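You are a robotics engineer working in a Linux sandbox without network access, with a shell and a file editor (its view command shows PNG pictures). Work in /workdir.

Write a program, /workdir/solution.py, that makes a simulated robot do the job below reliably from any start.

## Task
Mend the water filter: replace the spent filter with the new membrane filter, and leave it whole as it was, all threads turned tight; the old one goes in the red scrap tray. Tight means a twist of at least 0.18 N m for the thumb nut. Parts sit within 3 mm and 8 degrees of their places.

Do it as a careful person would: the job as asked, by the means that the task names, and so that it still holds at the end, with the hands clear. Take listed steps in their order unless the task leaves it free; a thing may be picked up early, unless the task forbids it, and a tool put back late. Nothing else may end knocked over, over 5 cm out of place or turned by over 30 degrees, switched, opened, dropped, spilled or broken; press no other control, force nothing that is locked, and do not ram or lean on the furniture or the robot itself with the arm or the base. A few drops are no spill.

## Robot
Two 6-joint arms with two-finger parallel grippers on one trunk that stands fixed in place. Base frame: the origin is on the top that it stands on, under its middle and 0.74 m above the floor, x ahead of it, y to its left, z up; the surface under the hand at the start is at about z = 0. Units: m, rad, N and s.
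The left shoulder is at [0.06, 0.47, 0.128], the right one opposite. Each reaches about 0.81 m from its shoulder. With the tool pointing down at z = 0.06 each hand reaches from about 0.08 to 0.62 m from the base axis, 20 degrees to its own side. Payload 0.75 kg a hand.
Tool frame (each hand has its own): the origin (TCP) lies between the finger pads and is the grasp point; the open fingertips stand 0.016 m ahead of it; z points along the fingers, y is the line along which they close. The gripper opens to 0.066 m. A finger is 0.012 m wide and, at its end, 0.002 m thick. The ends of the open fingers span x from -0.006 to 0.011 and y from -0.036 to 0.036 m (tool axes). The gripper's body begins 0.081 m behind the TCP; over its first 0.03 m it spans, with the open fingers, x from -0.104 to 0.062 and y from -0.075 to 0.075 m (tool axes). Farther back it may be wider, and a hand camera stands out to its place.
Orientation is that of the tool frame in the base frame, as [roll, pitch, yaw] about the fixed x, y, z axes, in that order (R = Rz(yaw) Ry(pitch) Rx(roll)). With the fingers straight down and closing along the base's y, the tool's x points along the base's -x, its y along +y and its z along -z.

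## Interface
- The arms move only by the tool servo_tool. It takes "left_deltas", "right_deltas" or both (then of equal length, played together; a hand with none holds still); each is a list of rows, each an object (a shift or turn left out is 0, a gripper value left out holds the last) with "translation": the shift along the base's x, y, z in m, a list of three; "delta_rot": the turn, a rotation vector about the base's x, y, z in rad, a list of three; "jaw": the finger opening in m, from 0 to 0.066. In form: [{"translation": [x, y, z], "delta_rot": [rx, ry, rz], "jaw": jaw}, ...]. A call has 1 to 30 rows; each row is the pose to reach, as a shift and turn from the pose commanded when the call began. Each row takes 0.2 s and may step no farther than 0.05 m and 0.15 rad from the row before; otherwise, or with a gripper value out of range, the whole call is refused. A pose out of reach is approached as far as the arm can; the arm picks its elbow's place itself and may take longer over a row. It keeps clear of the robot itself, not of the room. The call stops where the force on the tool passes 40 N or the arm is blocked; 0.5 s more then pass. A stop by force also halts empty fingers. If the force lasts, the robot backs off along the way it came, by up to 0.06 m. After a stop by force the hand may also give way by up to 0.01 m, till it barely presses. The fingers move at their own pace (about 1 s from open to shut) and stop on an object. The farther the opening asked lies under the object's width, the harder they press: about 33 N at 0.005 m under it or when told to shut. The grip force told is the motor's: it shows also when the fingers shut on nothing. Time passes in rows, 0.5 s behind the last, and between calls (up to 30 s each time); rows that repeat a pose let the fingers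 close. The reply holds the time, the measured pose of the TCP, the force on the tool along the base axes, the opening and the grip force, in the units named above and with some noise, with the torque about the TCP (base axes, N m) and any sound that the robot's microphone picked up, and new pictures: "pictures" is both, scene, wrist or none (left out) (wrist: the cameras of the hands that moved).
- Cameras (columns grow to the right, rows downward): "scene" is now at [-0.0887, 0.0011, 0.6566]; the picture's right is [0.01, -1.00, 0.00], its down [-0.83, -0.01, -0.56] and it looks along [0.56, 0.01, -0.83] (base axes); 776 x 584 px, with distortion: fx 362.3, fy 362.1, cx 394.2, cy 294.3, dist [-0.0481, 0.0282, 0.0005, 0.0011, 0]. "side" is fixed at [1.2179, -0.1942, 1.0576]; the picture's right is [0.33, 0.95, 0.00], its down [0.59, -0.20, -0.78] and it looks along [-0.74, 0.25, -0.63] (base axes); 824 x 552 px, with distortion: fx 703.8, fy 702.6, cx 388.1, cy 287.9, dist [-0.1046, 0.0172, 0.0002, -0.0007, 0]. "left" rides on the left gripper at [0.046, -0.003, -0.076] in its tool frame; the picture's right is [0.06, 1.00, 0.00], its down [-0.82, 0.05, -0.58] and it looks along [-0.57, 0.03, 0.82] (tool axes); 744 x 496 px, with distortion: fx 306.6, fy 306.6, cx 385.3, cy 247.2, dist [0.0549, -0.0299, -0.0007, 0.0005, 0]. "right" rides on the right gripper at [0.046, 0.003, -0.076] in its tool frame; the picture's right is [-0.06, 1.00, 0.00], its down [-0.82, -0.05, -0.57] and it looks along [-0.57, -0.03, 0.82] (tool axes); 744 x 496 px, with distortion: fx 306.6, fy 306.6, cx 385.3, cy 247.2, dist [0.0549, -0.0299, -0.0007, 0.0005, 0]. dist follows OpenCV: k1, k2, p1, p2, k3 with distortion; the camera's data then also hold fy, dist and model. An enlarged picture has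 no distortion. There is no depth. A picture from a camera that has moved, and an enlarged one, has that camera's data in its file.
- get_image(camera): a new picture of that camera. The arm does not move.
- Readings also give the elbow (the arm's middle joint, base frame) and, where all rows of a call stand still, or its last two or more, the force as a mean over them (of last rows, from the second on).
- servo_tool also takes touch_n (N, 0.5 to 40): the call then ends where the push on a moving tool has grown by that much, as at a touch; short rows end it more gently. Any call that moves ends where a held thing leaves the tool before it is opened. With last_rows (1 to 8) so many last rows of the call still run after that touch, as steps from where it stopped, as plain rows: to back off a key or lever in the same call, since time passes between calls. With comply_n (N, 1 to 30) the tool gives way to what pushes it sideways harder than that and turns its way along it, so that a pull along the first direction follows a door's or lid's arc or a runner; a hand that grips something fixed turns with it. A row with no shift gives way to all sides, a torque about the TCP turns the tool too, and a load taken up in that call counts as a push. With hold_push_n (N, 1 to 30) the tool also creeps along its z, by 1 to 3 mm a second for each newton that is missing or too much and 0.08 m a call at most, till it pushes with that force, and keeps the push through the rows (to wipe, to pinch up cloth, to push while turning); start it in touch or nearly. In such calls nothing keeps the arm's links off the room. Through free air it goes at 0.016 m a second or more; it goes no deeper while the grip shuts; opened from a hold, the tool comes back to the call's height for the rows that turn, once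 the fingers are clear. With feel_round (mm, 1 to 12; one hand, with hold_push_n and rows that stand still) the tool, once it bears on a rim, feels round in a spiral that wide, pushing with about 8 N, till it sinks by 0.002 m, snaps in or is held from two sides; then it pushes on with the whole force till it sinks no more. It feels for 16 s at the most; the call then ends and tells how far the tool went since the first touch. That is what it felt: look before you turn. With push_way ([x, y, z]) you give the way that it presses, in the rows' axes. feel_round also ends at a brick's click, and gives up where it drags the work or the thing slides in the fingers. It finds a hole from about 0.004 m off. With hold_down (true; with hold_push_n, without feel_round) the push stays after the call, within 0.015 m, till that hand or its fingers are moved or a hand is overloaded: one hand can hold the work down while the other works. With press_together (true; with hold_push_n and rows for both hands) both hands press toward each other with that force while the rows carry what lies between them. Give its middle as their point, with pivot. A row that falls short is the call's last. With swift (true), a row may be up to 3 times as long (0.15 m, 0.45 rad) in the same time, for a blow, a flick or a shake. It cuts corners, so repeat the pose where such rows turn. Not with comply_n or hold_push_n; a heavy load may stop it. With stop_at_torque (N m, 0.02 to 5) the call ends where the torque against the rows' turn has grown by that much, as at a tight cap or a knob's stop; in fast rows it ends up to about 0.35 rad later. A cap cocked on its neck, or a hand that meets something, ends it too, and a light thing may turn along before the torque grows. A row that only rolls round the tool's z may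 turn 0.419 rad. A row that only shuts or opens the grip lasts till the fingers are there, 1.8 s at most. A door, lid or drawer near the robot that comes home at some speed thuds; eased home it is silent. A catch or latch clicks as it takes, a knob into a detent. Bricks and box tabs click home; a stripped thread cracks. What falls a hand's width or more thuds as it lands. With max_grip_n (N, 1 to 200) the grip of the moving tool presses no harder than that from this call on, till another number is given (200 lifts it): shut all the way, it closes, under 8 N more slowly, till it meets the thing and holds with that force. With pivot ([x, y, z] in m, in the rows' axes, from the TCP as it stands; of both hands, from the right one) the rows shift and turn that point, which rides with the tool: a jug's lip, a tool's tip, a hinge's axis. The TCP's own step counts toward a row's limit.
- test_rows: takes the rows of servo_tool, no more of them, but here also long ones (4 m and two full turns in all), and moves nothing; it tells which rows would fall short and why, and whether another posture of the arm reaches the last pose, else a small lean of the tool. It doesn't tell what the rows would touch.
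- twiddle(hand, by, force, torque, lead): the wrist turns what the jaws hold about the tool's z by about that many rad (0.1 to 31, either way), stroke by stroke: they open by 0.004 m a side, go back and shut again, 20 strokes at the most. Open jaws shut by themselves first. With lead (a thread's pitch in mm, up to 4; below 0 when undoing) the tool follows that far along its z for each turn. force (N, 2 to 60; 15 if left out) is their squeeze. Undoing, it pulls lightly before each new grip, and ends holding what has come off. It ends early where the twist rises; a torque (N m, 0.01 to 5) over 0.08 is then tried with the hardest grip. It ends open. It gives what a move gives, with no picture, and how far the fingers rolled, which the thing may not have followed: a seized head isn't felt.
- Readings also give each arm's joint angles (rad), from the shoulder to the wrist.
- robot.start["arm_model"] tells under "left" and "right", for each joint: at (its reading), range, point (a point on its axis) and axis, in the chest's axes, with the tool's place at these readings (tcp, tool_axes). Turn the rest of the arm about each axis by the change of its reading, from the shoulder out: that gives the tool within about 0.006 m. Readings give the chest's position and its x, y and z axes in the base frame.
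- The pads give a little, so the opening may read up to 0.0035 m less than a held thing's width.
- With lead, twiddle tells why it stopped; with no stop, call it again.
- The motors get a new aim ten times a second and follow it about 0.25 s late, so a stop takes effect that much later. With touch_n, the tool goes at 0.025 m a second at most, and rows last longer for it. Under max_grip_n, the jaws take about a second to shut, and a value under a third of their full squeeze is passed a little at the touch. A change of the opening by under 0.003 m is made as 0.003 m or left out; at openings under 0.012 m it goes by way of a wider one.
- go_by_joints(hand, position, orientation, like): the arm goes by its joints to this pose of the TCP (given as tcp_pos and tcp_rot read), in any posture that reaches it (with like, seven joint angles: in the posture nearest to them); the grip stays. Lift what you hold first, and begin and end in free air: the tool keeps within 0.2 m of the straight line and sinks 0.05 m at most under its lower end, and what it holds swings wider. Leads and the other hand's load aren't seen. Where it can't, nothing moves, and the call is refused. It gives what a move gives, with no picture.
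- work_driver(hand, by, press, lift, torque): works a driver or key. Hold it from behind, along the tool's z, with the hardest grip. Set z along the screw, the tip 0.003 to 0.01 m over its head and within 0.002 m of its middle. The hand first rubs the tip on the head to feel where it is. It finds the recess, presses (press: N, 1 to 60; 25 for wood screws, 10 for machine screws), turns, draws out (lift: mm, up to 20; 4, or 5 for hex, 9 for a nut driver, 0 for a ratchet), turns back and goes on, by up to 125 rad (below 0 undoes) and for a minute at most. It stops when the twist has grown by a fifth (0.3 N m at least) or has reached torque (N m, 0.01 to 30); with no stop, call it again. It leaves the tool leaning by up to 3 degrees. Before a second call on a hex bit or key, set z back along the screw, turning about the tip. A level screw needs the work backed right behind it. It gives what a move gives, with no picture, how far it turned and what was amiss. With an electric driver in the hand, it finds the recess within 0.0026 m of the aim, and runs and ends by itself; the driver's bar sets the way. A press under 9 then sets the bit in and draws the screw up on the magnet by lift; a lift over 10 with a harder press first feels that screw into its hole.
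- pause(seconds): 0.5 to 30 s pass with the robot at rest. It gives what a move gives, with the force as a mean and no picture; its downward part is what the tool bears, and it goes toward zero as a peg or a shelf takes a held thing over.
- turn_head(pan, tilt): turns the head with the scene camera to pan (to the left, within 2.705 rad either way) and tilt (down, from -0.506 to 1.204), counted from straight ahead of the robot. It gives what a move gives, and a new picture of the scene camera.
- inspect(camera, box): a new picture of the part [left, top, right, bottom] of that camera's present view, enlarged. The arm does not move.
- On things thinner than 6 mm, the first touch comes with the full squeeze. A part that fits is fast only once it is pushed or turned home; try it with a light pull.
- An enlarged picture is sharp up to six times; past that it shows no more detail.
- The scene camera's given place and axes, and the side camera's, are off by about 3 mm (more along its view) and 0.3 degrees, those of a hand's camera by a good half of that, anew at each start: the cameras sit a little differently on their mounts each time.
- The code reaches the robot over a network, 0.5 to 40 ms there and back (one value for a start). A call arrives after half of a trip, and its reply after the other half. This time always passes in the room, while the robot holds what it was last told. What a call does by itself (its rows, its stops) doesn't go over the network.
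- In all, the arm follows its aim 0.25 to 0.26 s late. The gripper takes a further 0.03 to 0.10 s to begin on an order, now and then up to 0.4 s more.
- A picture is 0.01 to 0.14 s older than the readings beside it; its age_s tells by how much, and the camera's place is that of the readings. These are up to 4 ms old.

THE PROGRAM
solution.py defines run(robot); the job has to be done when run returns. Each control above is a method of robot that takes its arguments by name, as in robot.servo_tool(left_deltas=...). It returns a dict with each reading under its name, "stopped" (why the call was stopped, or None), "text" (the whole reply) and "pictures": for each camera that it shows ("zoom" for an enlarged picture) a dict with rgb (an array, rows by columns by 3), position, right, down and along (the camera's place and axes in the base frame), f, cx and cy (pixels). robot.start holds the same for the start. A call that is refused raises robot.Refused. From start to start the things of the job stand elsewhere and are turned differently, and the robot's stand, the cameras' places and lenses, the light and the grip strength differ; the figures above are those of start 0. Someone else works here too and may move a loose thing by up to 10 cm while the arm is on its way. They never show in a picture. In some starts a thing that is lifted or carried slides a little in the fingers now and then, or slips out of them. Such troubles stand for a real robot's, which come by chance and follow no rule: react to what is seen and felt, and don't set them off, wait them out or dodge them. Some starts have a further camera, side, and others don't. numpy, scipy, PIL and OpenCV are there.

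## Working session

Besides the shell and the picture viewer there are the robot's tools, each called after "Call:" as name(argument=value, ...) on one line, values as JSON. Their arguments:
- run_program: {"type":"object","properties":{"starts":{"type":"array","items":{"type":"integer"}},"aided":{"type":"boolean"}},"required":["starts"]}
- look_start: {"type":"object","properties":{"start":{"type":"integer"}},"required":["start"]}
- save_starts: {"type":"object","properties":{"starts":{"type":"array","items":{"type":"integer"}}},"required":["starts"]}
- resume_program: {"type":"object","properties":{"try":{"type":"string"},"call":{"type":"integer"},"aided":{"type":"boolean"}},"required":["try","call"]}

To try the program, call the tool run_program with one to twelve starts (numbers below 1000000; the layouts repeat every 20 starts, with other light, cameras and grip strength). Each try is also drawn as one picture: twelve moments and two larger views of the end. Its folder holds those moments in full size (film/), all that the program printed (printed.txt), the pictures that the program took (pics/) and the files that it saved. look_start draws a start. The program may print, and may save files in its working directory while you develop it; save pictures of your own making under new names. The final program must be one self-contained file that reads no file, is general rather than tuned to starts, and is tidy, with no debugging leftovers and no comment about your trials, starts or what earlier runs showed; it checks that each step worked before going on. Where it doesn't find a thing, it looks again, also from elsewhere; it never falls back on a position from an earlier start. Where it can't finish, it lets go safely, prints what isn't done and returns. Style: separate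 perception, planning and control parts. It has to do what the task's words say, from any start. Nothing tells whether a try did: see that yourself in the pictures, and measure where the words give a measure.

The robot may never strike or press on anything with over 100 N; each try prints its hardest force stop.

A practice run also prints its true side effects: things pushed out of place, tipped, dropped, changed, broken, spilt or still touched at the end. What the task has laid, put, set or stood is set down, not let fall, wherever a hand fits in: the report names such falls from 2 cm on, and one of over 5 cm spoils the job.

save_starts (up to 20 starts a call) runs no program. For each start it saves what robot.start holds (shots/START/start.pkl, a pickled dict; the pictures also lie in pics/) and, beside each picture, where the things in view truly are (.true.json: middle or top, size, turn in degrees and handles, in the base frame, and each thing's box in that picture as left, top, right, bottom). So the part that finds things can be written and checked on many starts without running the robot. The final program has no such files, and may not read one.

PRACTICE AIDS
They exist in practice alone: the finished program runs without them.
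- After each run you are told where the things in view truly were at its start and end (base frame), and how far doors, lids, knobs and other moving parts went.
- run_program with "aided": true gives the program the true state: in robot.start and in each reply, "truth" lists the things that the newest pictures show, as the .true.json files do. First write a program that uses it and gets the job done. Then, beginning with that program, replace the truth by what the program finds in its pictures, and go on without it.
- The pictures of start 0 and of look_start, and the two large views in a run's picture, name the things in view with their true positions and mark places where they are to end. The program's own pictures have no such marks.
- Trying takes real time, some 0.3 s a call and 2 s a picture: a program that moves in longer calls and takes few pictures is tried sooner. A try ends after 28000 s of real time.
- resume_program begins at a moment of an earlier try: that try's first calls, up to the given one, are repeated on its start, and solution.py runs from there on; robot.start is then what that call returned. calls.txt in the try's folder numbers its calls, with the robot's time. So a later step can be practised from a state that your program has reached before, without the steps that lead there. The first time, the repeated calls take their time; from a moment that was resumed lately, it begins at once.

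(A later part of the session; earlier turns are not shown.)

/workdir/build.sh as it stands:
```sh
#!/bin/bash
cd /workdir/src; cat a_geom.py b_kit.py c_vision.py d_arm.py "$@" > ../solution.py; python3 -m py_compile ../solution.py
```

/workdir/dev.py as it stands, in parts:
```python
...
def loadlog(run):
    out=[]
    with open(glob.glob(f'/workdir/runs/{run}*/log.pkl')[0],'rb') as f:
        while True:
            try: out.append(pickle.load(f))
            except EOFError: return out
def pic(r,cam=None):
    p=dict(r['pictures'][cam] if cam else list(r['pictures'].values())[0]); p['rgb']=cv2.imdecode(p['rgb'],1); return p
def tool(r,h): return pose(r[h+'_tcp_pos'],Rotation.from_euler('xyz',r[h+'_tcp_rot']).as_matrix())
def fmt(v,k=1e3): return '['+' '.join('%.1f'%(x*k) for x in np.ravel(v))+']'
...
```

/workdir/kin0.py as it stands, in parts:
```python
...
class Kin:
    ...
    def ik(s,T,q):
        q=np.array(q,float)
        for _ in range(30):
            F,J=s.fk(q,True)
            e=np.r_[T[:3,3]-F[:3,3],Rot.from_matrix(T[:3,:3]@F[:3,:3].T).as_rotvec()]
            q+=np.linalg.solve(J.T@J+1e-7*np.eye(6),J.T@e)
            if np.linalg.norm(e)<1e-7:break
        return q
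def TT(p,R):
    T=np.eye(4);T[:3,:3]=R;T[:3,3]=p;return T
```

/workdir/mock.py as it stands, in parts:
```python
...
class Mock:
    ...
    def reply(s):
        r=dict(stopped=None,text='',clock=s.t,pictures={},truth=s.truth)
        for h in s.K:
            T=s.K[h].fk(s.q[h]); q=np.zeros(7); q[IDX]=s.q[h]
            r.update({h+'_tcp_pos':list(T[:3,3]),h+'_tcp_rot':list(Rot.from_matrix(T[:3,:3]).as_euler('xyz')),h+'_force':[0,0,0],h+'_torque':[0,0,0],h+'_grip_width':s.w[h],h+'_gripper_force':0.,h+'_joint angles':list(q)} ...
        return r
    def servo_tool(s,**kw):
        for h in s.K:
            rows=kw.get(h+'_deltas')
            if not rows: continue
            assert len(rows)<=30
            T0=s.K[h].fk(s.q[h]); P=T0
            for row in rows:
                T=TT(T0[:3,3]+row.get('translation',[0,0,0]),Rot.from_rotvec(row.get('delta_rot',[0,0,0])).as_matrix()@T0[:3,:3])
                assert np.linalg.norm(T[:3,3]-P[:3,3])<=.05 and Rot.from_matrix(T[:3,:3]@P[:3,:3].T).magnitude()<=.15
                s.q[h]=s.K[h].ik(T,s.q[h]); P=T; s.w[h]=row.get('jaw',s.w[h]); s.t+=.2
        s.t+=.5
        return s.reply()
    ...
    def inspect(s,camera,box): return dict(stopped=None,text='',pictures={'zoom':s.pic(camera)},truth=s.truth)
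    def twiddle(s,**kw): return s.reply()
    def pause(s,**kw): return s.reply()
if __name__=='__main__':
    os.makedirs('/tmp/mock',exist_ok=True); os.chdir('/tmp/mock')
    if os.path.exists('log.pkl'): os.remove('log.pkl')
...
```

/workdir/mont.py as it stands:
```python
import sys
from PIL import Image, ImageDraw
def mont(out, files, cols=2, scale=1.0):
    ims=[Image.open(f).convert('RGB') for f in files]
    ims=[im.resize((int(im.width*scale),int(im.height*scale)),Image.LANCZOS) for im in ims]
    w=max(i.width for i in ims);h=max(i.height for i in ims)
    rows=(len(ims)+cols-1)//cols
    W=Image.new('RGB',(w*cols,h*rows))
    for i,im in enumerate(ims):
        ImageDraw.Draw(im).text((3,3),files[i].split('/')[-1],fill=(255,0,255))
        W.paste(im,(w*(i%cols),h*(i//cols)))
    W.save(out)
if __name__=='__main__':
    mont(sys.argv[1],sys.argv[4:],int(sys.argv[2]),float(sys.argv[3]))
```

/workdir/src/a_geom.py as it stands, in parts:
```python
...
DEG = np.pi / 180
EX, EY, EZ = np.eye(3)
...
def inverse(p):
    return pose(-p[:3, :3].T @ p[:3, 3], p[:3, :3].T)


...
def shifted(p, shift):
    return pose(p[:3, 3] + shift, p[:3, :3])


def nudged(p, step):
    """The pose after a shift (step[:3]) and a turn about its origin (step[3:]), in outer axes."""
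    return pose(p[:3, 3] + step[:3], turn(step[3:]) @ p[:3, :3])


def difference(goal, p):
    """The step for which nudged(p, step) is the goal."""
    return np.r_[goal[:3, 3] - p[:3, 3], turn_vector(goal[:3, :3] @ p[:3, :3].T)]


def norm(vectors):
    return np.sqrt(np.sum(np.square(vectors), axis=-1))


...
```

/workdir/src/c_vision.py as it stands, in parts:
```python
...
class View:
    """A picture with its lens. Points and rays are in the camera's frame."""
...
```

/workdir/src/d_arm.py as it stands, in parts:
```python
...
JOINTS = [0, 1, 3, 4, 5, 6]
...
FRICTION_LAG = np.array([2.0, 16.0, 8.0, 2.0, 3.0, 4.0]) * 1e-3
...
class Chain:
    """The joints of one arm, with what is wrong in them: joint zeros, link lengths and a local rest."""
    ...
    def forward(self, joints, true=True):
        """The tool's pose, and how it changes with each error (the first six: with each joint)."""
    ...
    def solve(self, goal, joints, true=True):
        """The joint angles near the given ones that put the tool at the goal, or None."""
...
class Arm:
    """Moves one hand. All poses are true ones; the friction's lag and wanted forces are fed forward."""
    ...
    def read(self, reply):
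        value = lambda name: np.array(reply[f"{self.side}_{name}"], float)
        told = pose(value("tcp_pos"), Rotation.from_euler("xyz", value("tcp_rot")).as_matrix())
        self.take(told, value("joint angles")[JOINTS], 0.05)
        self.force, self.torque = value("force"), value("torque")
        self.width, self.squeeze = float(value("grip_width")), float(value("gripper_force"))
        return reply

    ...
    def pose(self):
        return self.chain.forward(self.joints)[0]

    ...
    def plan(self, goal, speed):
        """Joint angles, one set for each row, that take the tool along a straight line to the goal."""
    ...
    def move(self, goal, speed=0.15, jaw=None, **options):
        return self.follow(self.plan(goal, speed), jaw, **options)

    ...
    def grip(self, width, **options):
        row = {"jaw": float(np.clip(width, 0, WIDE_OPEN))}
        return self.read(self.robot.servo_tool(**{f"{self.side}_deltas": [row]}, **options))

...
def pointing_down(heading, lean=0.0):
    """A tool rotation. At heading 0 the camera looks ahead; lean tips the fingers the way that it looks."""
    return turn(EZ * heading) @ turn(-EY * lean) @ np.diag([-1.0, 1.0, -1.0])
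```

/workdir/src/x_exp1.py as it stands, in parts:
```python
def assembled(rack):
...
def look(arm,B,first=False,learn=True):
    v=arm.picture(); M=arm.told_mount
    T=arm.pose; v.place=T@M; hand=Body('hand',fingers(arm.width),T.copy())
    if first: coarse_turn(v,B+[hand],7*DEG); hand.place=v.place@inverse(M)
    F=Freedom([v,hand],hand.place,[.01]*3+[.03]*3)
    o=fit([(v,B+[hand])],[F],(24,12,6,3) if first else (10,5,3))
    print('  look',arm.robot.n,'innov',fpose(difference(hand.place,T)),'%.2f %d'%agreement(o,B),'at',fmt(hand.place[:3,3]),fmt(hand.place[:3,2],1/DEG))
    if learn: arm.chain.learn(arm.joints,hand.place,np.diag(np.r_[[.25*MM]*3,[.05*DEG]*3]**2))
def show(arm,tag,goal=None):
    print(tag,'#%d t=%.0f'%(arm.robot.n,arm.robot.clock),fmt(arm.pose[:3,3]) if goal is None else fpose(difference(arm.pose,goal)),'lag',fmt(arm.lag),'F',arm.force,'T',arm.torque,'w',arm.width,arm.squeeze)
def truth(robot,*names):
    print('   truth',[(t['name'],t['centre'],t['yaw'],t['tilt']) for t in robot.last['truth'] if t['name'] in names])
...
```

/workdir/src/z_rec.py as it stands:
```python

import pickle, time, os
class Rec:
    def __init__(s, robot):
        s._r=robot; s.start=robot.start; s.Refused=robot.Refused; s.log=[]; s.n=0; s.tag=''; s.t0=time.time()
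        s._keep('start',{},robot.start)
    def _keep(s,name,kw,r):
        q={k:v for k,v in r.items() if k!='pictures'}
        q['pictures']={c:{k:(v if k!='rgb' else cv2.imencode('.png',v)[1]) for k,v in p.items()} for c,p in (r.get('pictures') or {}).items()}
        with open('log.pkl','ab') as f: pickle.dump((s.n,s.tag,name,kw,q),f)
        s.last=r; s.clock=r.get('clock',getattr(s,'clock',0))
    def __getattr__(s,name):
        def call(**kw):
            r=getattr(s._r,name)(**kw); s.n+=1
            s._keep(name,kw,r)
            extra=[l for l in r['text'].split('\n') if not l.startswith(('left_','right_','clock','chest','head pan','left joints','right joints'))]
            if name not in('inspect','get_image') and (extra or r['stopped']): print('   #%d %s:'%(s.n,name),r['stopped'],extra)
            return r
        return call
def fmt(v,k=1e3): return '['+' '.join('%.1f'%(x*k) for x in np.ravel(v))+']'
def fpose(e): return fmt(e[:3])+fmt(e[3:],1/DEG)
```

View /workdir/start0/pics/000_scene.png

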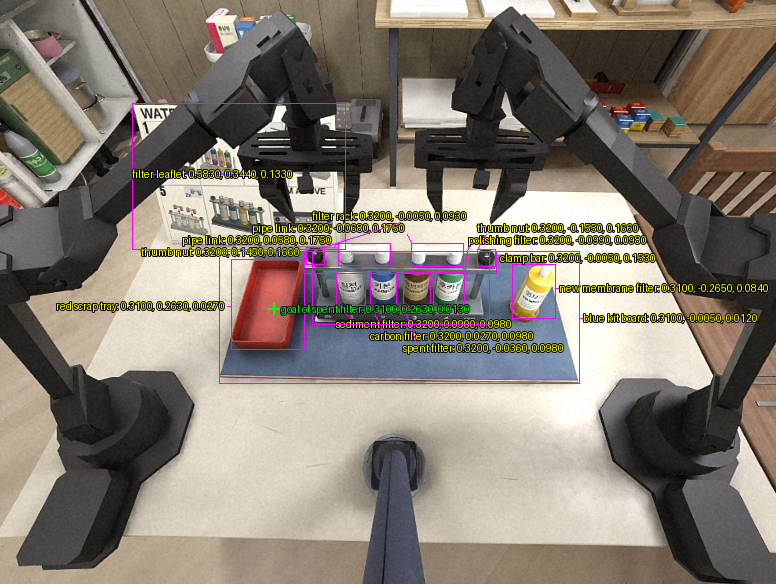

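```bash
cd /workdir; ls runs/005_start4/pics | tail -12; ls runs/005_start1/pics | tail; cat runs/005_start4/calls.txt | tail -8 | cut -c1-200; python3 mont.py v/a.png 2 1 runs/005_start4/pics/*046*right.png runs/005_start4/pics/*053*right.png runs/005_start4/pics/*055*right.png runs/005_start1/pics/*049*right.png
```

```text
041_right.json
041_right.png
047_right.json
047_right.png
052_right.json
052_right.png
061_right.json
061_right.png
064_right.json
064_right.png
066_right.json
066_right.png
040_right.json
040_right.png
046_right.json
046_right.png
052_right.json
052_right.png
055_right.json
055_right.png
058_right.json
058_right.png
50 40.4 s servo_tool
51 41.1 s servo_tool
52 108.0 s twiddle
53 108.0 s get_image
54 180.2 s twiddle
55 180.2 s get_image
56 182.9 s twiddle
57 182.9 s get_imageTraceback (most recent call last):
  File "/workdir/mont.py", line 14, in <module>
    mont(sys.argv[1],sys.argv[4:],int(sys.argv[2]),float(sys.argv[3]))
    ~~~~^^^^^^^^^^^^^^^^^^^^^^^^^^^^^^^^^^^^^^^^^^^^^^^^^^^^^^^^^^^^^^
  File "/workdir/mont.py", line 4, in mont
    ims=[Image.open(f).convert('RGB') for f in files]
         ~~~~~~~~~~^^^
    fp = builtins.open(filename, "rb")
FileNotFoundError: [Errno 2] No such file or directory: 'runs/005_start4/pics/*046*right.png'
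```

```bash
cd /workdir; python3 mont.py v/a.png 2 1 runs/005_start4/pics/052_right.png runs/005_start4/pics/061_right.png runs/005_start4/pics/064_right.png runs/005_start1/pics/058_right.png; python3 - <<'E'
from dev import *
for n,tag,name,kw,r in loadlog('005_start4'):
    if name=='twiddle': print(r['text'])
E
```

```text
clock: 108.0
left_tcp_pos: [0.2697, 0.1994, 0.2853]
left_tcp_rot: [-3.131, -0.003, -3.14]
left_force: [-0.1, -0.3, 0.5]
left_mean force: [0.07, -0.16, 0.23]
left_torque: [0.0, -0.01, 0.03]
left_grip_width: 0.066
left_gripper_force: 0.1
left_joint angles: [0.906, -0.045, 0.0, 1.431, 0.009, 1.749, 0.909]
left_elbow: [0.0879, 0.4341, 0.4301]
right_tcp_pos: [0.3209, -0.2035, 0.1785]
right_tcp_rot: [3.091, -0.04, 0.351]
right_force: [-3.7, -3.9, -3.7]
right_mean force: [-3.74, -4.27, -3.3]
right_torque: [0.24, -0.2, 0.05]
right_grip_width: 0.0658
right_gripper_force: 0.0
right_joint angles: [0.829, 0.047, 0.0, 1.681, -0.065, 1.401, -2.651]
right_elbow: [0.1101, -0.416, 0.425]
chest position: [-0.0001, 0.0002, 0.1279]
chest axes: [[1.0, 0.0, 0.0], [0.0, 1.0, 0.0], [0.0, 0.0, 1.0]]
head pan, tilt: [-0.003, 0.96]
fingers rolled: -8.221
strokes: 6
clock: 180.2
left_tcp_pos: [0.2697, 0.1994, 0.2854]
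left_tcp_rot: [-3.131, -0.003, -3.14]
left_force: [-1.1, 0.3, 0.4]
left_torque: [0.0, 0.02, 0.03]
left_grip_width: 0.066
left_gripper_force: 0.1
left_joint angles: [0.906, -0.045, 0.0, 1.431, 0.009, 1.749, 0.909]
left_elbow: [0.0879, 0.4341, 0.4301]
right_tcp_pos: [0.3231, -0.2029, 0.211]
right_tcp_rot: [-3.091, 0.038, -2.794]
right_force: [-5.2, -6.2, -6.7]
right_torque: [0.3, -0.19, 0.04]
right_grip_width: 0.0658
right_gripper_force: 0.0
right_joint angles: [0.827, 0.045, 0.0, 1.574, -0.063, 1.513, 0.483]
right_elbow: [0.1101, -0.416, 0.425]
chest position: [-0.0001, 0.0002, 0.1279]
chest axes: [[1.0, 0.0, 0.0], [0.0, 1.0, 0.0], [0.0, 0.0, 1.0]]
head pan, tilt: [-0.003, 0.96]
stopped: the force on the tool changed by as much as was asked; the commanded pose is now the measured one
fingers rolled: -6.283
strokes: 4
clock: 182.9
left_tcp_pos: [0.2697, 0.1994, 0.2854]
left_tcp_rot: [-3.131, -0.003, -3.14]
left_force: [-0.3, -0.2, 0.5]
left_mean force: [0.28, -0.07, -0.14]
left_torque: [0.0, 0.0, 0.0]
left_grip_width: 0.066
left_gripper_force: 0.0
left_joint angles: [0.906, -0.045, 0.0, 1.431, 0.009, 1.749, 0.909]
left_elbow: [0.0879, 0.4341, 0.4301]
right_tcp_pos: [0.3233, -0.2028, 0.2115]
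right_tcp_rot: [-3.091, 0.038, -2.796]
right_force: [-1.8, 0.4, -2.8]
right_mean force: [-1.26, -0.92, -2.41]
right_torque: [0.11, -0.01, 0.0]
right_grip_width: 0.0
right_gripper_force: 24.0
right_joint angles: [0.827, 0.045, 0.0, 1.573, -0.063, 1.513, 0.483]
right_elbow: [0.1101, -0.416, 0.425]
chest position: [-0.0001, 0.0002, 0.1279]
chest axes: [[1.0, 0.0, 0.0], [0.0, 1.0, 0.0], [0.0, 0.0, 1.0]]
head pan, tilt: [-0.003, 0.96]
fingers rolled: 0.0
strokes: 0
stopped: the jaws are shut, and hold nothing
```

View /workdir/v/a.png

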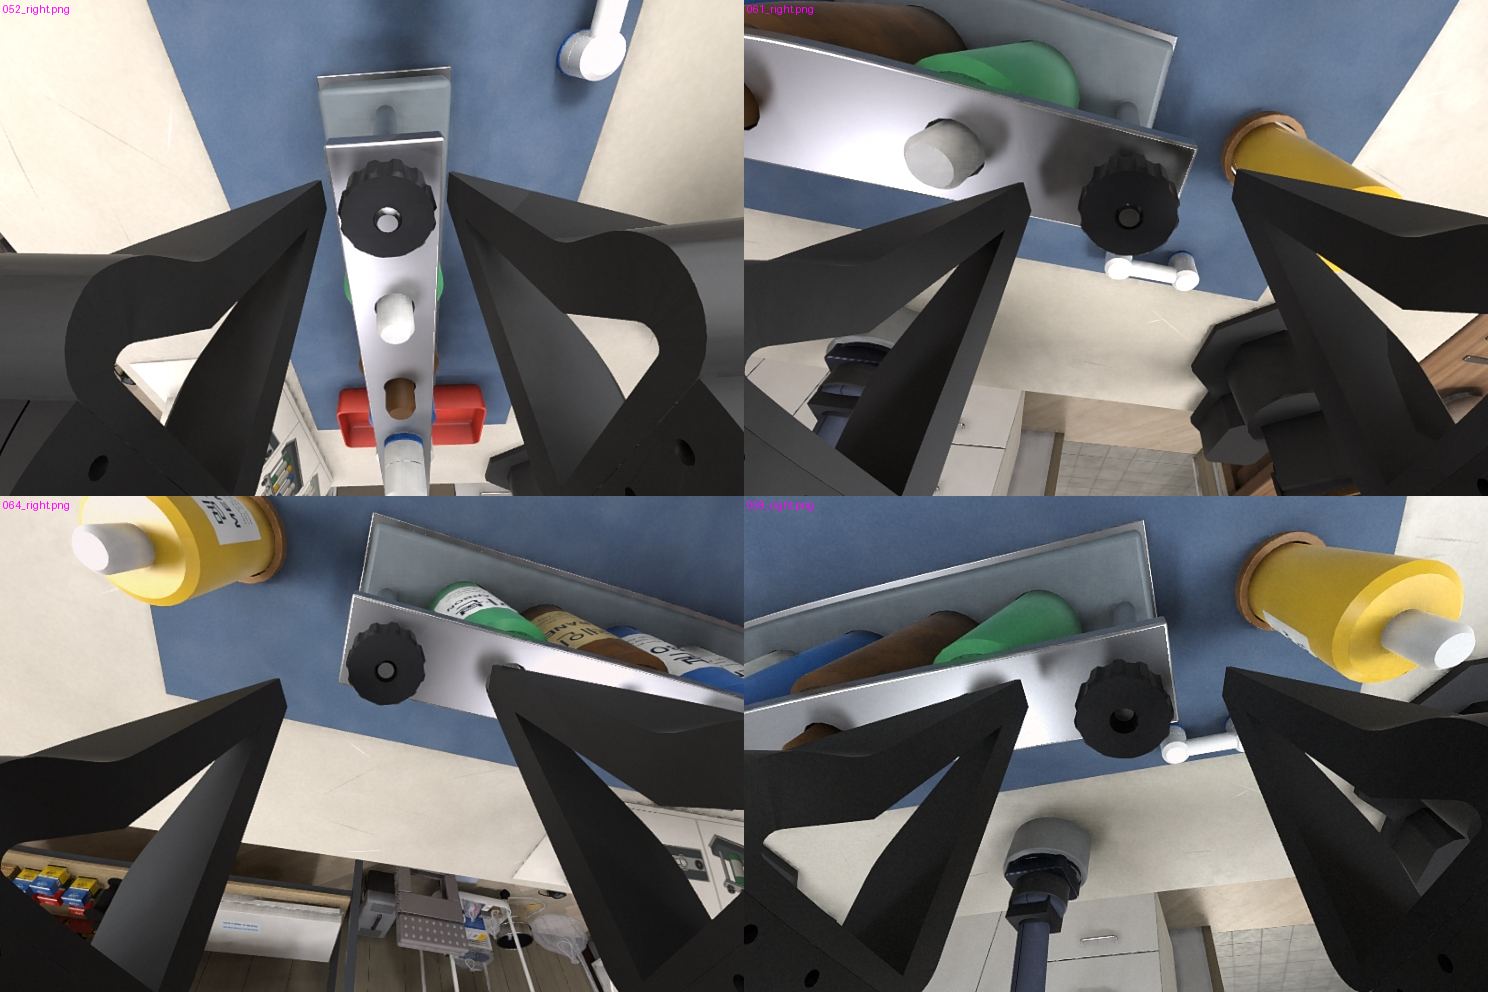

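```bash
cd /workdir; export OMP_NUM_THREADS=1; cat > t5.py <<'E'
from dev import *
import sys
log=loadlog(sys.argv[1]); st=log[0][4]; h='right'
chest=pose(st['chest position'],np.array(st['chest axes']).T)
C=Chain(st['arm_model'][h],chest)
cmd=tool(st,h); q=np.array(st[h+'_joint angles'])[JOINTS]; qc=q.copy(); qp=q.copy(); qcp=qc.copy()
for n,tag,name,kw,r in log[1:]:
    if name=='twiddle': break
    if name=='servo_tool' and h+'_deltas' in kw:
        b=cmd.copy()
        for row in kw[h+'_deltas']:
            cmd=nudged(b,np.r_[row.get('translation',[0,0,0]),row.get('delta_rot',[0,0,0])]); qc=C.solve(cmd,qc,False)
        q=C.solve(tool(r,h),np.array(r[h+'_joint angles'])[JOINTS],False)
        print(n,'t=%.1f'%r['clock'],len(kw[h+'_deltas']),'dcmd',fmt(qc-qcp),'dq',fmt(q-qp),'lag',fmt(qc-q))
        qp=q;qcp=qc
    elif name=='get_image' and h in r['pictures']:
        p=View(pic(r)); M=inverse(C.forward(np.array(st[h+'_joint angles'])[JOINTS],False)[0])@View(pic(st,h)).told
        q2=C.solve(p.told@inverse(M),q,False); print(n,'   pic dq',fmt(q2-q))
E
python3 t5.py 005_start0
```

```text
2    pic dq [0.2 -1.0 -0.9 0.3 2.9 0.1]
3 t=3.2 4 dcmd [-143.0 -267.8 661.7 -67.6 -445.0 -194.8] dq [-140.4 -252.3 660.6 -61.9 -442.0 -192.9] lag [-2.6 -15.5 1.1 -5.7 -3.0 -2.0]
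4    pic dq [0.1 -1.9 2.6 0.0 -1.0 1.3]
5 t=7.0 15 dcmd [119.4 299.5 -362.9 -2.9 84.0 -1455.8] dq [105.6 279.8 -362.8 13.8 101.2 -1461.2] lag [11.3 4.2 1.0 -22.4 -20.2 3.5]
6    pic dq [-1.6 1.1 -1.4 -0.4 3.9 -0.9]
7 t=7.9 1 dcmd [11.1 -25.2 3.2 -19.9 -20.2 6.9] dq [10.5 2.5 -12.4 -18.8 -0.1 -0.0] lag [11.9 -23.5 16.5 -23.5 -40.3 10.4]
8 t=8.7 1 dcmd [-0.9 16.0 -7.9 -2.3 -5.7 5.5] dq [0.4 -0.5 -1.5 -4.4 -12.8 2.3] lag [10.5 -7.1 10.2 -21.4 -33.1 13.6]
9 t=9.4 1 dcmd [-1.4 -0.2 -2.2 2.8 7.1 3.3] dq [-0.7 -1.5 -0.2 1.3 -2.0 2.7] lag [9.8 -5.7 8.2 -20.0 -24.0 14.2]
10 t=10.2 1 dcmd [1.6 -0.6 -1.9 0.2 8.8 0.2] dq [0.7 0.7 -1.5 -1.2 2.5 0.3] lag [10.7 -7.1 7.9 -18.6 -17.7 14.1]
11 t=10.9 1 dcmd [-1.6 0.3 -0.9 1.2 7.6 0.1] dq [0.1 0.6 -4.6 0.9 17.3 7.2] lag [9.1 -7.4 11.6 -18.3 -27.4 7.0]
12    pic dq [-1.1 0.1 0.3 0.8 1.9 0.0]
13 t=12.4 4 dcmd [3.7 -35.1 193.2 -3.4 -177.5 -2.0] dq [3.6 -6.7 186.6 -1.7 -172.7 -1.3] lag [9.1 -35.8 18.2 -20.1 -32.2 6.3]
14 t=13.1 1 dcmd [-3.3 -10.1 -8.4 3.2 6.6 -2.3] dq [0.4 -11.0 1.6 2.6 -0.2 -6.7] lag [5.4 -34.9 8.1 -19.5 -25.4 10.7]
15 t=13.8 1 dcmd [-3.8 -0.8 1.6 -1.5 -5.9 6.4] dq [-3.0 1.9 -4.0 0.6 4.9 -1.3] lag [4.6 -37.6 13.7 -21.5 -36.1 18.4]
16 t=14.7 1 dcmd [-1.0 0.1 -2.6 -1.6 -0.7 3.7] dq [-3.2 -4.6 2.0 -2.7 -9.1 11.2] lag [6.9 -32.9 9.1 -20.4 -27.7 10.9]
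17 t=15.4 1 dcmd [3.2 11.4 1.6 3.2 5.0 -6.3] dq [0.5 -0.2 -0.1 1.7 1.3 -2.6] lag [9.6 -21.3 10.8 -18.9 -24.0 7.1]
18 t=16.2 1 dcmd [1.0 -0.3 -0.1 0.3 3.9 -3.1] dq [1.6 -1.7 2.2 1.8 3.7 -6.6] lag [9.0 -19.9 8.5 -20.5 -23.8 10.6]
19    pic dq [-2.1 1.3 -1.7 1.1 3.7 0.1]
20 t=17.0 1 dcmd [1.6 1.0 -1.5 -3.4 -5.5 5.7] dq [0.0 1.2 -3.4 -2.5 -3.0 1.1] lag [10.6 -20.2 10.4 -21.4 -26.4 15.2]
21 t=17.8 1 dcmd [-1.4 -1.5 0.5 2.9 4.0 0.3] dq [1.0 -0.7 1.8 -0.0 -1.0 1.1] lag [8.2 -21.0 9.1 -18.5 -21.4 14.4]
22 t=18.5 1 dcmd [-1.6 -0.4 1.2 0.2 1.0 -3.2] dq [0.0 0.0 0.0 0.0 0.0 0.0] lag [6.5 -21.4 10.4 -18.2 -20.4 11.2]
23 t=19.2 1 dcmd [-0.8 -0.0 -0.0 0.1 1.1 -0.0] dq [0.1 -0.6 0.9 -0.0 -0.3 0.1] lag [5.7 -20.8 9.4 -18.1 -19.0 11.1]
24 t=19.9 1 dcmd [-0.9 -0.5 0.8 0.1 0.5 0.0] dq [-0.1 -0.3 0.2 0.0 0.1 -0.1] lag [4.9 -21.0 10.0 -18.0 -18.6 11.2]
25 t=21.2 1 dcmd [0.0 0.0 0.0 0.0 0.0 0.0] dq [-2.9 -0.5 -0.1 2.2 7.9 -2.4] lag [7.8 -20.5 10.1 -20.2 -26.6 13.5]
26    pic dq [-0.6 0.3 0.3 -0.2 1.3 1.3]
27 t=22.1 1 dcmd [-0.9 -17.9 -16.9 0.7 6.3 -2.0] dq [-0.0 -1.5 -15.3 2.2 10.0 1.3] lag [6.9 -36.9 8.5 -21.7 -30.3 10.2]
28 t=22.8 1 dcmd [0.1 -18.5 -7.5 0.5 -0.2 0.1] dq [0.5 -19.9 -0.7 -1.0 -2.9 0.6] lag [6.5 -35.5 1.7 -20.1 -27.6 9.7]
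29    pic dq [-1.1 0.8 -0.7 0.8 1.8 -0.2]
30 t=23.7 1 dcmd [5.3 72.5 -163.0 -5.5 149.1 4.4] dq [4.3 35.9 -167.6 -6.5 145.6 3.5] lag [7.4 1.1 6.3 -19.1 -24.1 10.6]
31    pic dq [-1.9 -1.4 2.4 0.3 1.1 -0.8]
33 t=25.8 7 dcmd [112.2 -672.8 860.9 0.0 -198.9 117.5] dq [107.9 -650.6 840.2 -0.3 -188.3 114.1] lag [11.7 -21.2 27.0 -18.8 -34.8 14.0]
34 t=27.7 7 dcmd [-5.7 244.5 439.5 -2.3 -647.7 6.5] dq [-3.1 196.8 460.3 5.9 -645.9 -9.5] lag [9.1 26.5 6.2 -27.0 -36.5 30.0]
35    pic dq [-2.3 0.1 0.9 -0.2 1.2 -1.0]
36 t=28.9 3 dcmd [7.4 60.2 -10.0 -1.4 -48.5 10.0] dq [1.8 40.7 1.8 -1.4 -42.0 2.9] lag [14.7 46.0 -5.6 -27.1 -43.0 37.1]
37 t=30.1 1 dcmd [0.0 0.0 0.0 0.0 0.0 0.0] dq [0.6 14.1 1.8 2.7 -18.9 -0.2] lag [14.1 31.9 -7.4 -29.8 -24.1 37.3]
38 t=32.0 7 dcmd [0.5 -282.1 -436.7 6.5 692.6 -17.7] dq [-3.3 -225.7 -450.0 3.4 687.3 -6.0] lag [17.9 -24.5 5.9 -26.6 -18.8 25.7]
39 t=33.5 5 dcmd [-230.6 378.6 -372.7 -0.3 11.2 -231.5] dq [-215.3 338.3 -353.8 -7.1 8.5 -211.1] lag [2.6 15.8 -13.0 -19.9 -16.1 5.3]
40    pic dq [-1.4 0.6 0.2 0.2 1.6 -0.5]
41 t=34.8 3 dcmd [-3.9 18.0 93.4 -1.3 -105.0 -3.5] dq [-8.7 26.5 60.6 2.9 -83.9 -10.1] lag [7.4 7.3 19.8 -24.1 -37.2 11.9]
42 t=35.5 1 dcmd [3.5 -27.5 11.6 -2.4 -9.7 7.4] dq [0.7 -5.3 14.6 -3.5 -16.2 0.1] lag [10.2 -14.9 16.7 -23.0 -30.7 19.2]
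43 t=36.2 1 dcmd [2.1 12.6 -4.7 3.1 3.4 2.3] dq [-0.4 -1.2 1.6 1.3 -2.0 -0.5] lag [12.8 -1.1 10.4 -21.3 -25.3 22.0]
44 t=36.9 1 dcmd [2.5 -1.0 1.3 -1.5 3.2 2.8] dq [1.6 -0.1 -0.1 -2.9 0.5 1.9] lag [13.7 -2.0 11.7 -19.8 -22.6 22.9]
45 t=37.7 1 dcmd [1.2 -0.1 -0.1 1.6 2.8 1.3] dq [1.8 0.3 0.2 1.1 6.1 3.3] lag [13.1 -2.4 11.5 -19.4 -26.0 20.8]
46 t=38.4 1 dcmd [-1.6 0.1 0.4 0.3 -5.2 -6.2] dq [-0.8 0.6 -1.0 2.4 3.7 -1.3] lag [12.3 -2.9 12.8 -21.5 -34.9 15.9]
47    pic dq [-1.5 0.4 -0.5 -1.2 1.8 -0.8]
48 t=39.2 1 dcmd [2.3 1.7 -2.4 -3.8 -5.0 6.6] dq [3.8 -0.8 1.0 -2.5 -3.2 4.2] lag [10.9 -0.3 9.5 -22.8 -36.7 18.3]
49 t=40.0 1 dcmd [-3.0 -1.8 2.3 1.2 -3.2 -5.9] dq [0.4 -0.4 0.6 -0.8 -0.8 0.5] lag [7.5 -1.7 11.2 -20.9 -39.0 11.9]
50 t=40.7 1 dcmd [-2.5 -0.3 0.5 1.6 -3.0 -3.0] dq [-1.8 0.8 -0.9 1.3 -10.7 -1.4] lag [6.8 -2.8 12.6 -20.5 -31.4 10.3]
51 t=41.4 1 dcmd [-0.9 0.2 -0.3 -1.2 7.6 -2.1] dq [-1.4 0.7 -1.0 0.3 3.0 -1.6] lag [7.3 -3.2 13.4 -22.0 -26.8 9.8]
52 t=42.1 1 dcmd [1.5 0.5 -0.7 0.2 5.8 -0.9] dq [0.3 -0.2 0.7 -0.5 -0.2 -6.7] lag [8.5 -2.5 12.0 -21.3 -20.9 15.6]
```

```bash
cd /workdir; export OMP_NUM_THREADS=1; cat > src/x_exp2.py <<'E'
exec(open('/workdir/src/x_exp1.py').read().split('def run(')[0])
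class Exact(Arm):
    def jump(self,told):
        r=self.read(self.robot.go_by_joints(hand=self.side,position=told[:3,3].tolist(),orientation=Rotation.from_matrix(told[:3,:3]).as_euler('xyz').tolist()))
        self.aim=told.copy(); self.qa=self.chain.solve(told,self.joints,False); return r
    def rows(self,aims,jaw=None):
        rows=[]
        for q in aims:
            T=self.chain.forward(q,False)[0]; e=difference(T,self.aim)
            rows.append({'translation':e[:3].tolist(),'delta_rot':e[3:].tolist()})
        if jaw is not None: rows[0]['jaw']=jaw
        self.aim=T; self.qa=q.copy(); return rows
def both(robot,L,R,ql,qr):
    r=robot.servo_tool(left_deltas=L.rows(ql),right_deltas=R.rows(qr)); L.read(r); R.read(r)
def sysid(robot):
    L,R=Exact(robot,'left'),Exact(robot,'right')
    print(robot.test_rows(right_deltas=[{'translation':[0,0,0.01]}])['text'])
    print(L.jump(pose((0.32,0.17,0.27),pointing_down(0)))['text'][-300:]); R.jump(pose((0.32,-0.17,0.27),pointing_down(90*DEG)))
    out=[]
    def rec(tag): out.append((tag,robot.clock,L.qa.copy(),L.joints.copy(),R.qa.copy(),R.joints.copy(),np.r_[L.force,L.torque],np.r_[R.force,R.torque])); pickle.dump(out,open('sysid.pkl','wb'))
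    rec('start'); l0,r0=L.qa.copy(),R.qa.copy()
    sc=np.array([1,2.5,1.5,1,1.5,1.5])*1e-3
    for k in list(range(2,17,2))+list(range(14,-9,-2))+list(range(-6,1,2)):
        both(robot,L,R,[l0+k*sc],[r0+k*sc]); rec('ramp')
    rng=np.random.default_rng(int(os.getcwd().split('start')[1]))
    for k in range(25):
        s=rng.uniform(-12,12,6)*sc
        both(robot,L,R,[l0+s],[r0+s]); rec('step')
        both(robot,L,R,[l0+s],[r0+s]); rec('hold')
    F=np.array([2,17,8.4,2,5,4])*1e-3
    for k in range(16):
        s=rng.uniform(-5,5,6)*sc
        amp=[[2.0,-1.7,1.4,-1.1,0.8,-0.5,0],[2,2,-1.5,-1.5,1.1,1.1,-.8,-.8,0]][k%2]
        both(robot,L,R,[l0+s+a*F for a in amp],[r0+s+a*F for a in amp]); rec('dither%d'%(k%2))
    for k in range(1,15):
        s=np.r_[0,0,0,0,0,0.4]
        sl=-np.sign(L.qa[5]) if k==1 else sl
        both(robot,L,R,[L.qa+s*(1 if l0[5]<0 else -1)*(1 if k<8 else -1)],[R.qa+s*(1 if r0[5]<0 else -1)*(1 if k<8 else -1)]); rec('roll')
def nut(robot):
    c=[t for t in robot.start['truth'] if t['name']=='filter rack'][0]['centre']
    K=np.array([c[0],c[1],0]); B=assembled(K)
    L,a=Arm(robot,'left'),Exact(robot,'right')
    L.move(pose(K+(-0.05,0.25,0.28),pointing_down(0)))
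    look(a,B,True)
    a.jump(pose(K+(0,-0.15,0.25),pointing_down(0))); look(a,B,True)
    def go(G,lead=True):
        path=a.plan(G,0.1); q=a.joints
        off=np.clip(a.qa-a.joints,-1,1); sag=off-np.clip(off,-FRICTION_LAG,FRICTION_LAG)
        aims=[p+sag+np.sign(path[-1]-q)*FRICTION_LAG*(np.abs(path[-1]-q)>0.003)*lead for p in path]
        a.read(robot.servo_tool(right_deltas=a.rows(aims+aims[-1:])))
    def roll(to,extra=0,jaw=None):
        n=int(np.ceil(abs(to-a.qa[5])/0.41)); aims=[a.qa+np.r_[0,0,0,0,0,(to-a.qa[5])*(k+1)/n] for k in range(n)]
        return a.read(robot.servo_tool(right_deltas=a.rows(aims,jaw)))
    def fix(G,n=3):
        for k in range(n):
            dq=a.chain.solve(G,a.joints)-a.joints
            a.read(robot.servo_tool(right_deltas=a.rows([a.qa+dq]*2)))
        show(a,'fix',G)
    # which way undoes
    for to in (-2.9,-1,1,2.9):
        roll(to); look(a,B)
    G=pose(K+(0,-0.15,0.215),pointing_down(0)); 
    def upright(z):
        x=a.pose[:3,0]; return pose(K+(0,-0.15,z),pointing_down(np.arctan2(-x[1],-x[0])))
    a.read(robot.servo_tool(right_deltas=a.rows([a.qa],0.036)))
    go(upright(0.2)); fix(upright(0.2)); look(a,B); go(upright(0.179)); fix(upright(0.179),4); look(a,B)
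    B=[b for b in B if b.name!='nut-1']
    for k in range(16):
        a.grip(0); z0=a.pose[2,3]; w=a.width
        a.qa=a.qa+0; r=roll(-2.9); z1=a.pose[2,3]
        base=a.qa.copy()
        up=a.chain.solve(shifted(a.pose,EZ*0.012),a.joints)-a.joints
        a.read(robot.servo_tool(right_deltas=a.rows([base+up]*2))); z2=a.pose[2,3]
        print('stroke',k,'#%d t=%.0f'%(robot.n,robot.clock),'w',w,a.width,fmt([z0,z1,z2]),fmt(a.pose[:2,3]-K[:2]),'F',a.force,a.torque)
        if k%2 or z2-z1>0.004: look(a,B,learn=False); truth(robot,'thumb nut')
        if z2-z1>0.005: break
        a.read(robot.servo_tool(right_deltas=a.rows([base+up*0.1]*2)))
        a.grip(0.036); roll(2.9)
        fix(upright(0.179+0.00115*(k+1)),1)
    go(upright(a.pose[2,3]+0.02)); look(a,B,learn=False); truth(robot,'thumb nut')
    robot.inspect(camera='right',box=[300,100,470,260])
def run(robot):
    robot=Rec(robot)
    s=int(os.getcwd().split('start')[1]) if 'start' in os.getcwd() else 0
    (sysid if s in(2,3) else nut)(robot)
    print('real',time.time()-robot.t0)
E
./build.sh z_rec.py x_exp2.py
python3 - <<'E'
import re
s=open('/workdir/mock.py').read()
s=s.replace("assert np.linalg.norm(T[:3,3]-P[:3,3])<=.05 and Rot.from_matrix(T[:3,:3]@P[:3,:3].T).magnitude()<=.15","v=Rot.from_matrix(P[:3,:3].T@T[:3,:3]).as_rotvec(); assert np.linalg.norm(T[:3,3]-P[:3,3])<=.05 and np.linalg.norm(v)<=(.419 if np.linalg.norm(v[:2])<.003 else .15),v")
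s=s.replace("    def twiddle(","""    def go_by_joints(s,hand,position,orientation,like=None):
        s.q[hand]=s.K[hand].ik(TT(position,Rot.from_euler('xyz',orientation).as_matrix()),s.q[hand]); return s.reply()
    def test_rows(s,**kw): return s.reply()
    def turn_head(s,**kw): return dict(s.reply(),pictures={'scene':s.pic('scene')})
    def twiddle(""")
s=s.replace("os.makedirs('/tmp/mock',exist_ok=True); os.chdir('/tmp/mock')","os.makedirs('/tmp/mock_start'+sys.argv[1],exist_ok=True); os.chdir('/tmp/mock_start'+sys.argv[1])")
open('/workdir/mock.py','w').write(s)
E
python3 mock.py 2 | tail -3; python3 mock.py 0 | tail -8 | cut -c1-200
python3 - <<'E'
import pickle,numpy as np
s=pickle.load(open('/workdir/shots/0/start.pkl','rb'))
for h in('left','right'): print(s['arm_model'][h]['axis'][6], s['arm_model'][h]['range'])
E
```

```text
   #106 servo_tool: None ['']
   #107 servo_tool: None ['']
real 0.5398945808410645
  look 6 innov [-0.0 0.0 0.0][-0.0 -0.0 0.0] 0.00 0 at [350.9 -203.7 286.1] [13.8 -24.4 -50.0]
   #7 servo_tool: None ['']
  look 8 innov [0.0 0.0 -0.0][0.0 -0.0 0.0] 0.00 0 at [333.2 -216.9 287.9] [13.6 -24.0 -50.2]
   #9 servo_tool: None ['']
  look 10 innov [0.0 0.0 0.0][0.0 0.0 0.0] 0.00 0 at [328.2 -197.2 277.3] [13.5 -23.9 -50.3]
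   #11 servo_tool: None ['']
  look 12 innov [-0.0 -0.0 0.0][0.0 -0.0 -0.0] 0.00 0 at [349.6 -197.7 283.6] [13.4 -23.9 -50.3]
   #13 servo_tool: None ['']
[0.0061, -0.0108, 0.9999] [[-3.05433, 3.05433], [-1.81514, 1.22173], [0.0, 0.0], [0.03491, 3.10669], [-3.05433, 3.05433], [-1.8326, 2.19911], [-3.05433, 3.05433]]
[-0.0065, -0.0112, -0.9999] [[-3.05433, 3.05433], [-1.81514, 1.22173], [0.0, 0.0], [0.03491, 3.10669], [-3.05433, 3.05433], [-1.8326, 2.19911], [-3.05433, 3.05433]]Traceback (most recent call last):
  File "/workdir/mock.py", line 49, in <module>
    runpy.run_path('/workdir/solution.py')['run'](Mock(int(sys.argv[1])))
    ~~~~~~~~~~~~~~~~~~~~~~~~~~~~~~~~~~~~~~~~~~~~~^^^^^^^^^^^^^^^^^^^^^^^^
  File "/workdir/solution.py", line 858, in run
    (sysid if s in(2,3) else nut)(robot)
    ~~~~~~~~~~~~~~~~~~~~~~~~~~~~~^^^^^^^
  File "/workdir/solution.py", line 839, in nut
    go(upright(0.2)); fix(upright(0.2)); look(a,B); go(upright(0.179)); fix(upright(0.179),4); look(a,B)
    ~~^^^^^^^^^^^^^^
  File "/workdir/solution.py", line 820, in go
    path=a.plan(G,0.1); q=a.joints
  File "/workdir/solution.py", line 667, in plan
    raise Trouble(f"the {self.side} hand cannot reach {goal[:3, 3].round(3)}")
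<run_path>.Trouble: the right hand cannot reach [ 0.32  -0.155  0.2  ]
```

```bash
cd /workdir; export OMP_NUM_THREADS=1; sed -i 's/    if first: coarse_turn/    if first and v.rgb.std()>1: coarse_turn/' src/x_exp1.py; sed -i "s/if name not in('inspect','get_image') and (extra or r\['stopped'\])/if name not in('inspect','get_image') and (any(extra) or r['stopped'])/" src/z_rec.py; ./build.sh z_rec.py x_exp2.py; python3 mock.py 0 | tail -8 | cut -c1-200
```

```text
fix #23 t=18 [-0.0 -0.0 -0.0][0.0 -0.0 0.0] lag [175.7 251.1 -845.0 -0.2 608.0 -1846.4] F [0. 0. 0.] T [0. 0. 0.] w 0.036 0.0
  look 24 innov [-0.0 0.0 0.0][0.0 0.0 0.0] 0.00 0 at [319.7 -155.1 179.0] [-0.0 -0.0 -57.3]
stroke 0 #27 t=23 w 0.0 0.0 [179.0 179.0 191.0] [0.0 -150.0] F [0. 0. 0.] [0. 0. 0.]
  look 28 innov [0.0 0.0 0.0][-0.0 0.0 -0.0] 0.00 0 at [319.7 -154.9 191.0] [-0.0 -0.0 -57.3]
   truth [('thumb nut', [0.32, 0.145, 0.166], -90.0, 0), ('thumb nut', [0.32, -0.155, 0.166], -90.0, 0)]
  look 30 innov [-0.0 0.0 -0.0][0.0 -0.0 -0.0] 0.00 0 at [320.3 -154.1 213.5] [0.2 0.2 -57.3]
   truth [('thumb nut', [0.32, 0.145, 0.166], -90.0, 0), ('thumb nut', [0.32, -0.155, 0.166], -90.0, 0)]
real 0.9874246120452881
```

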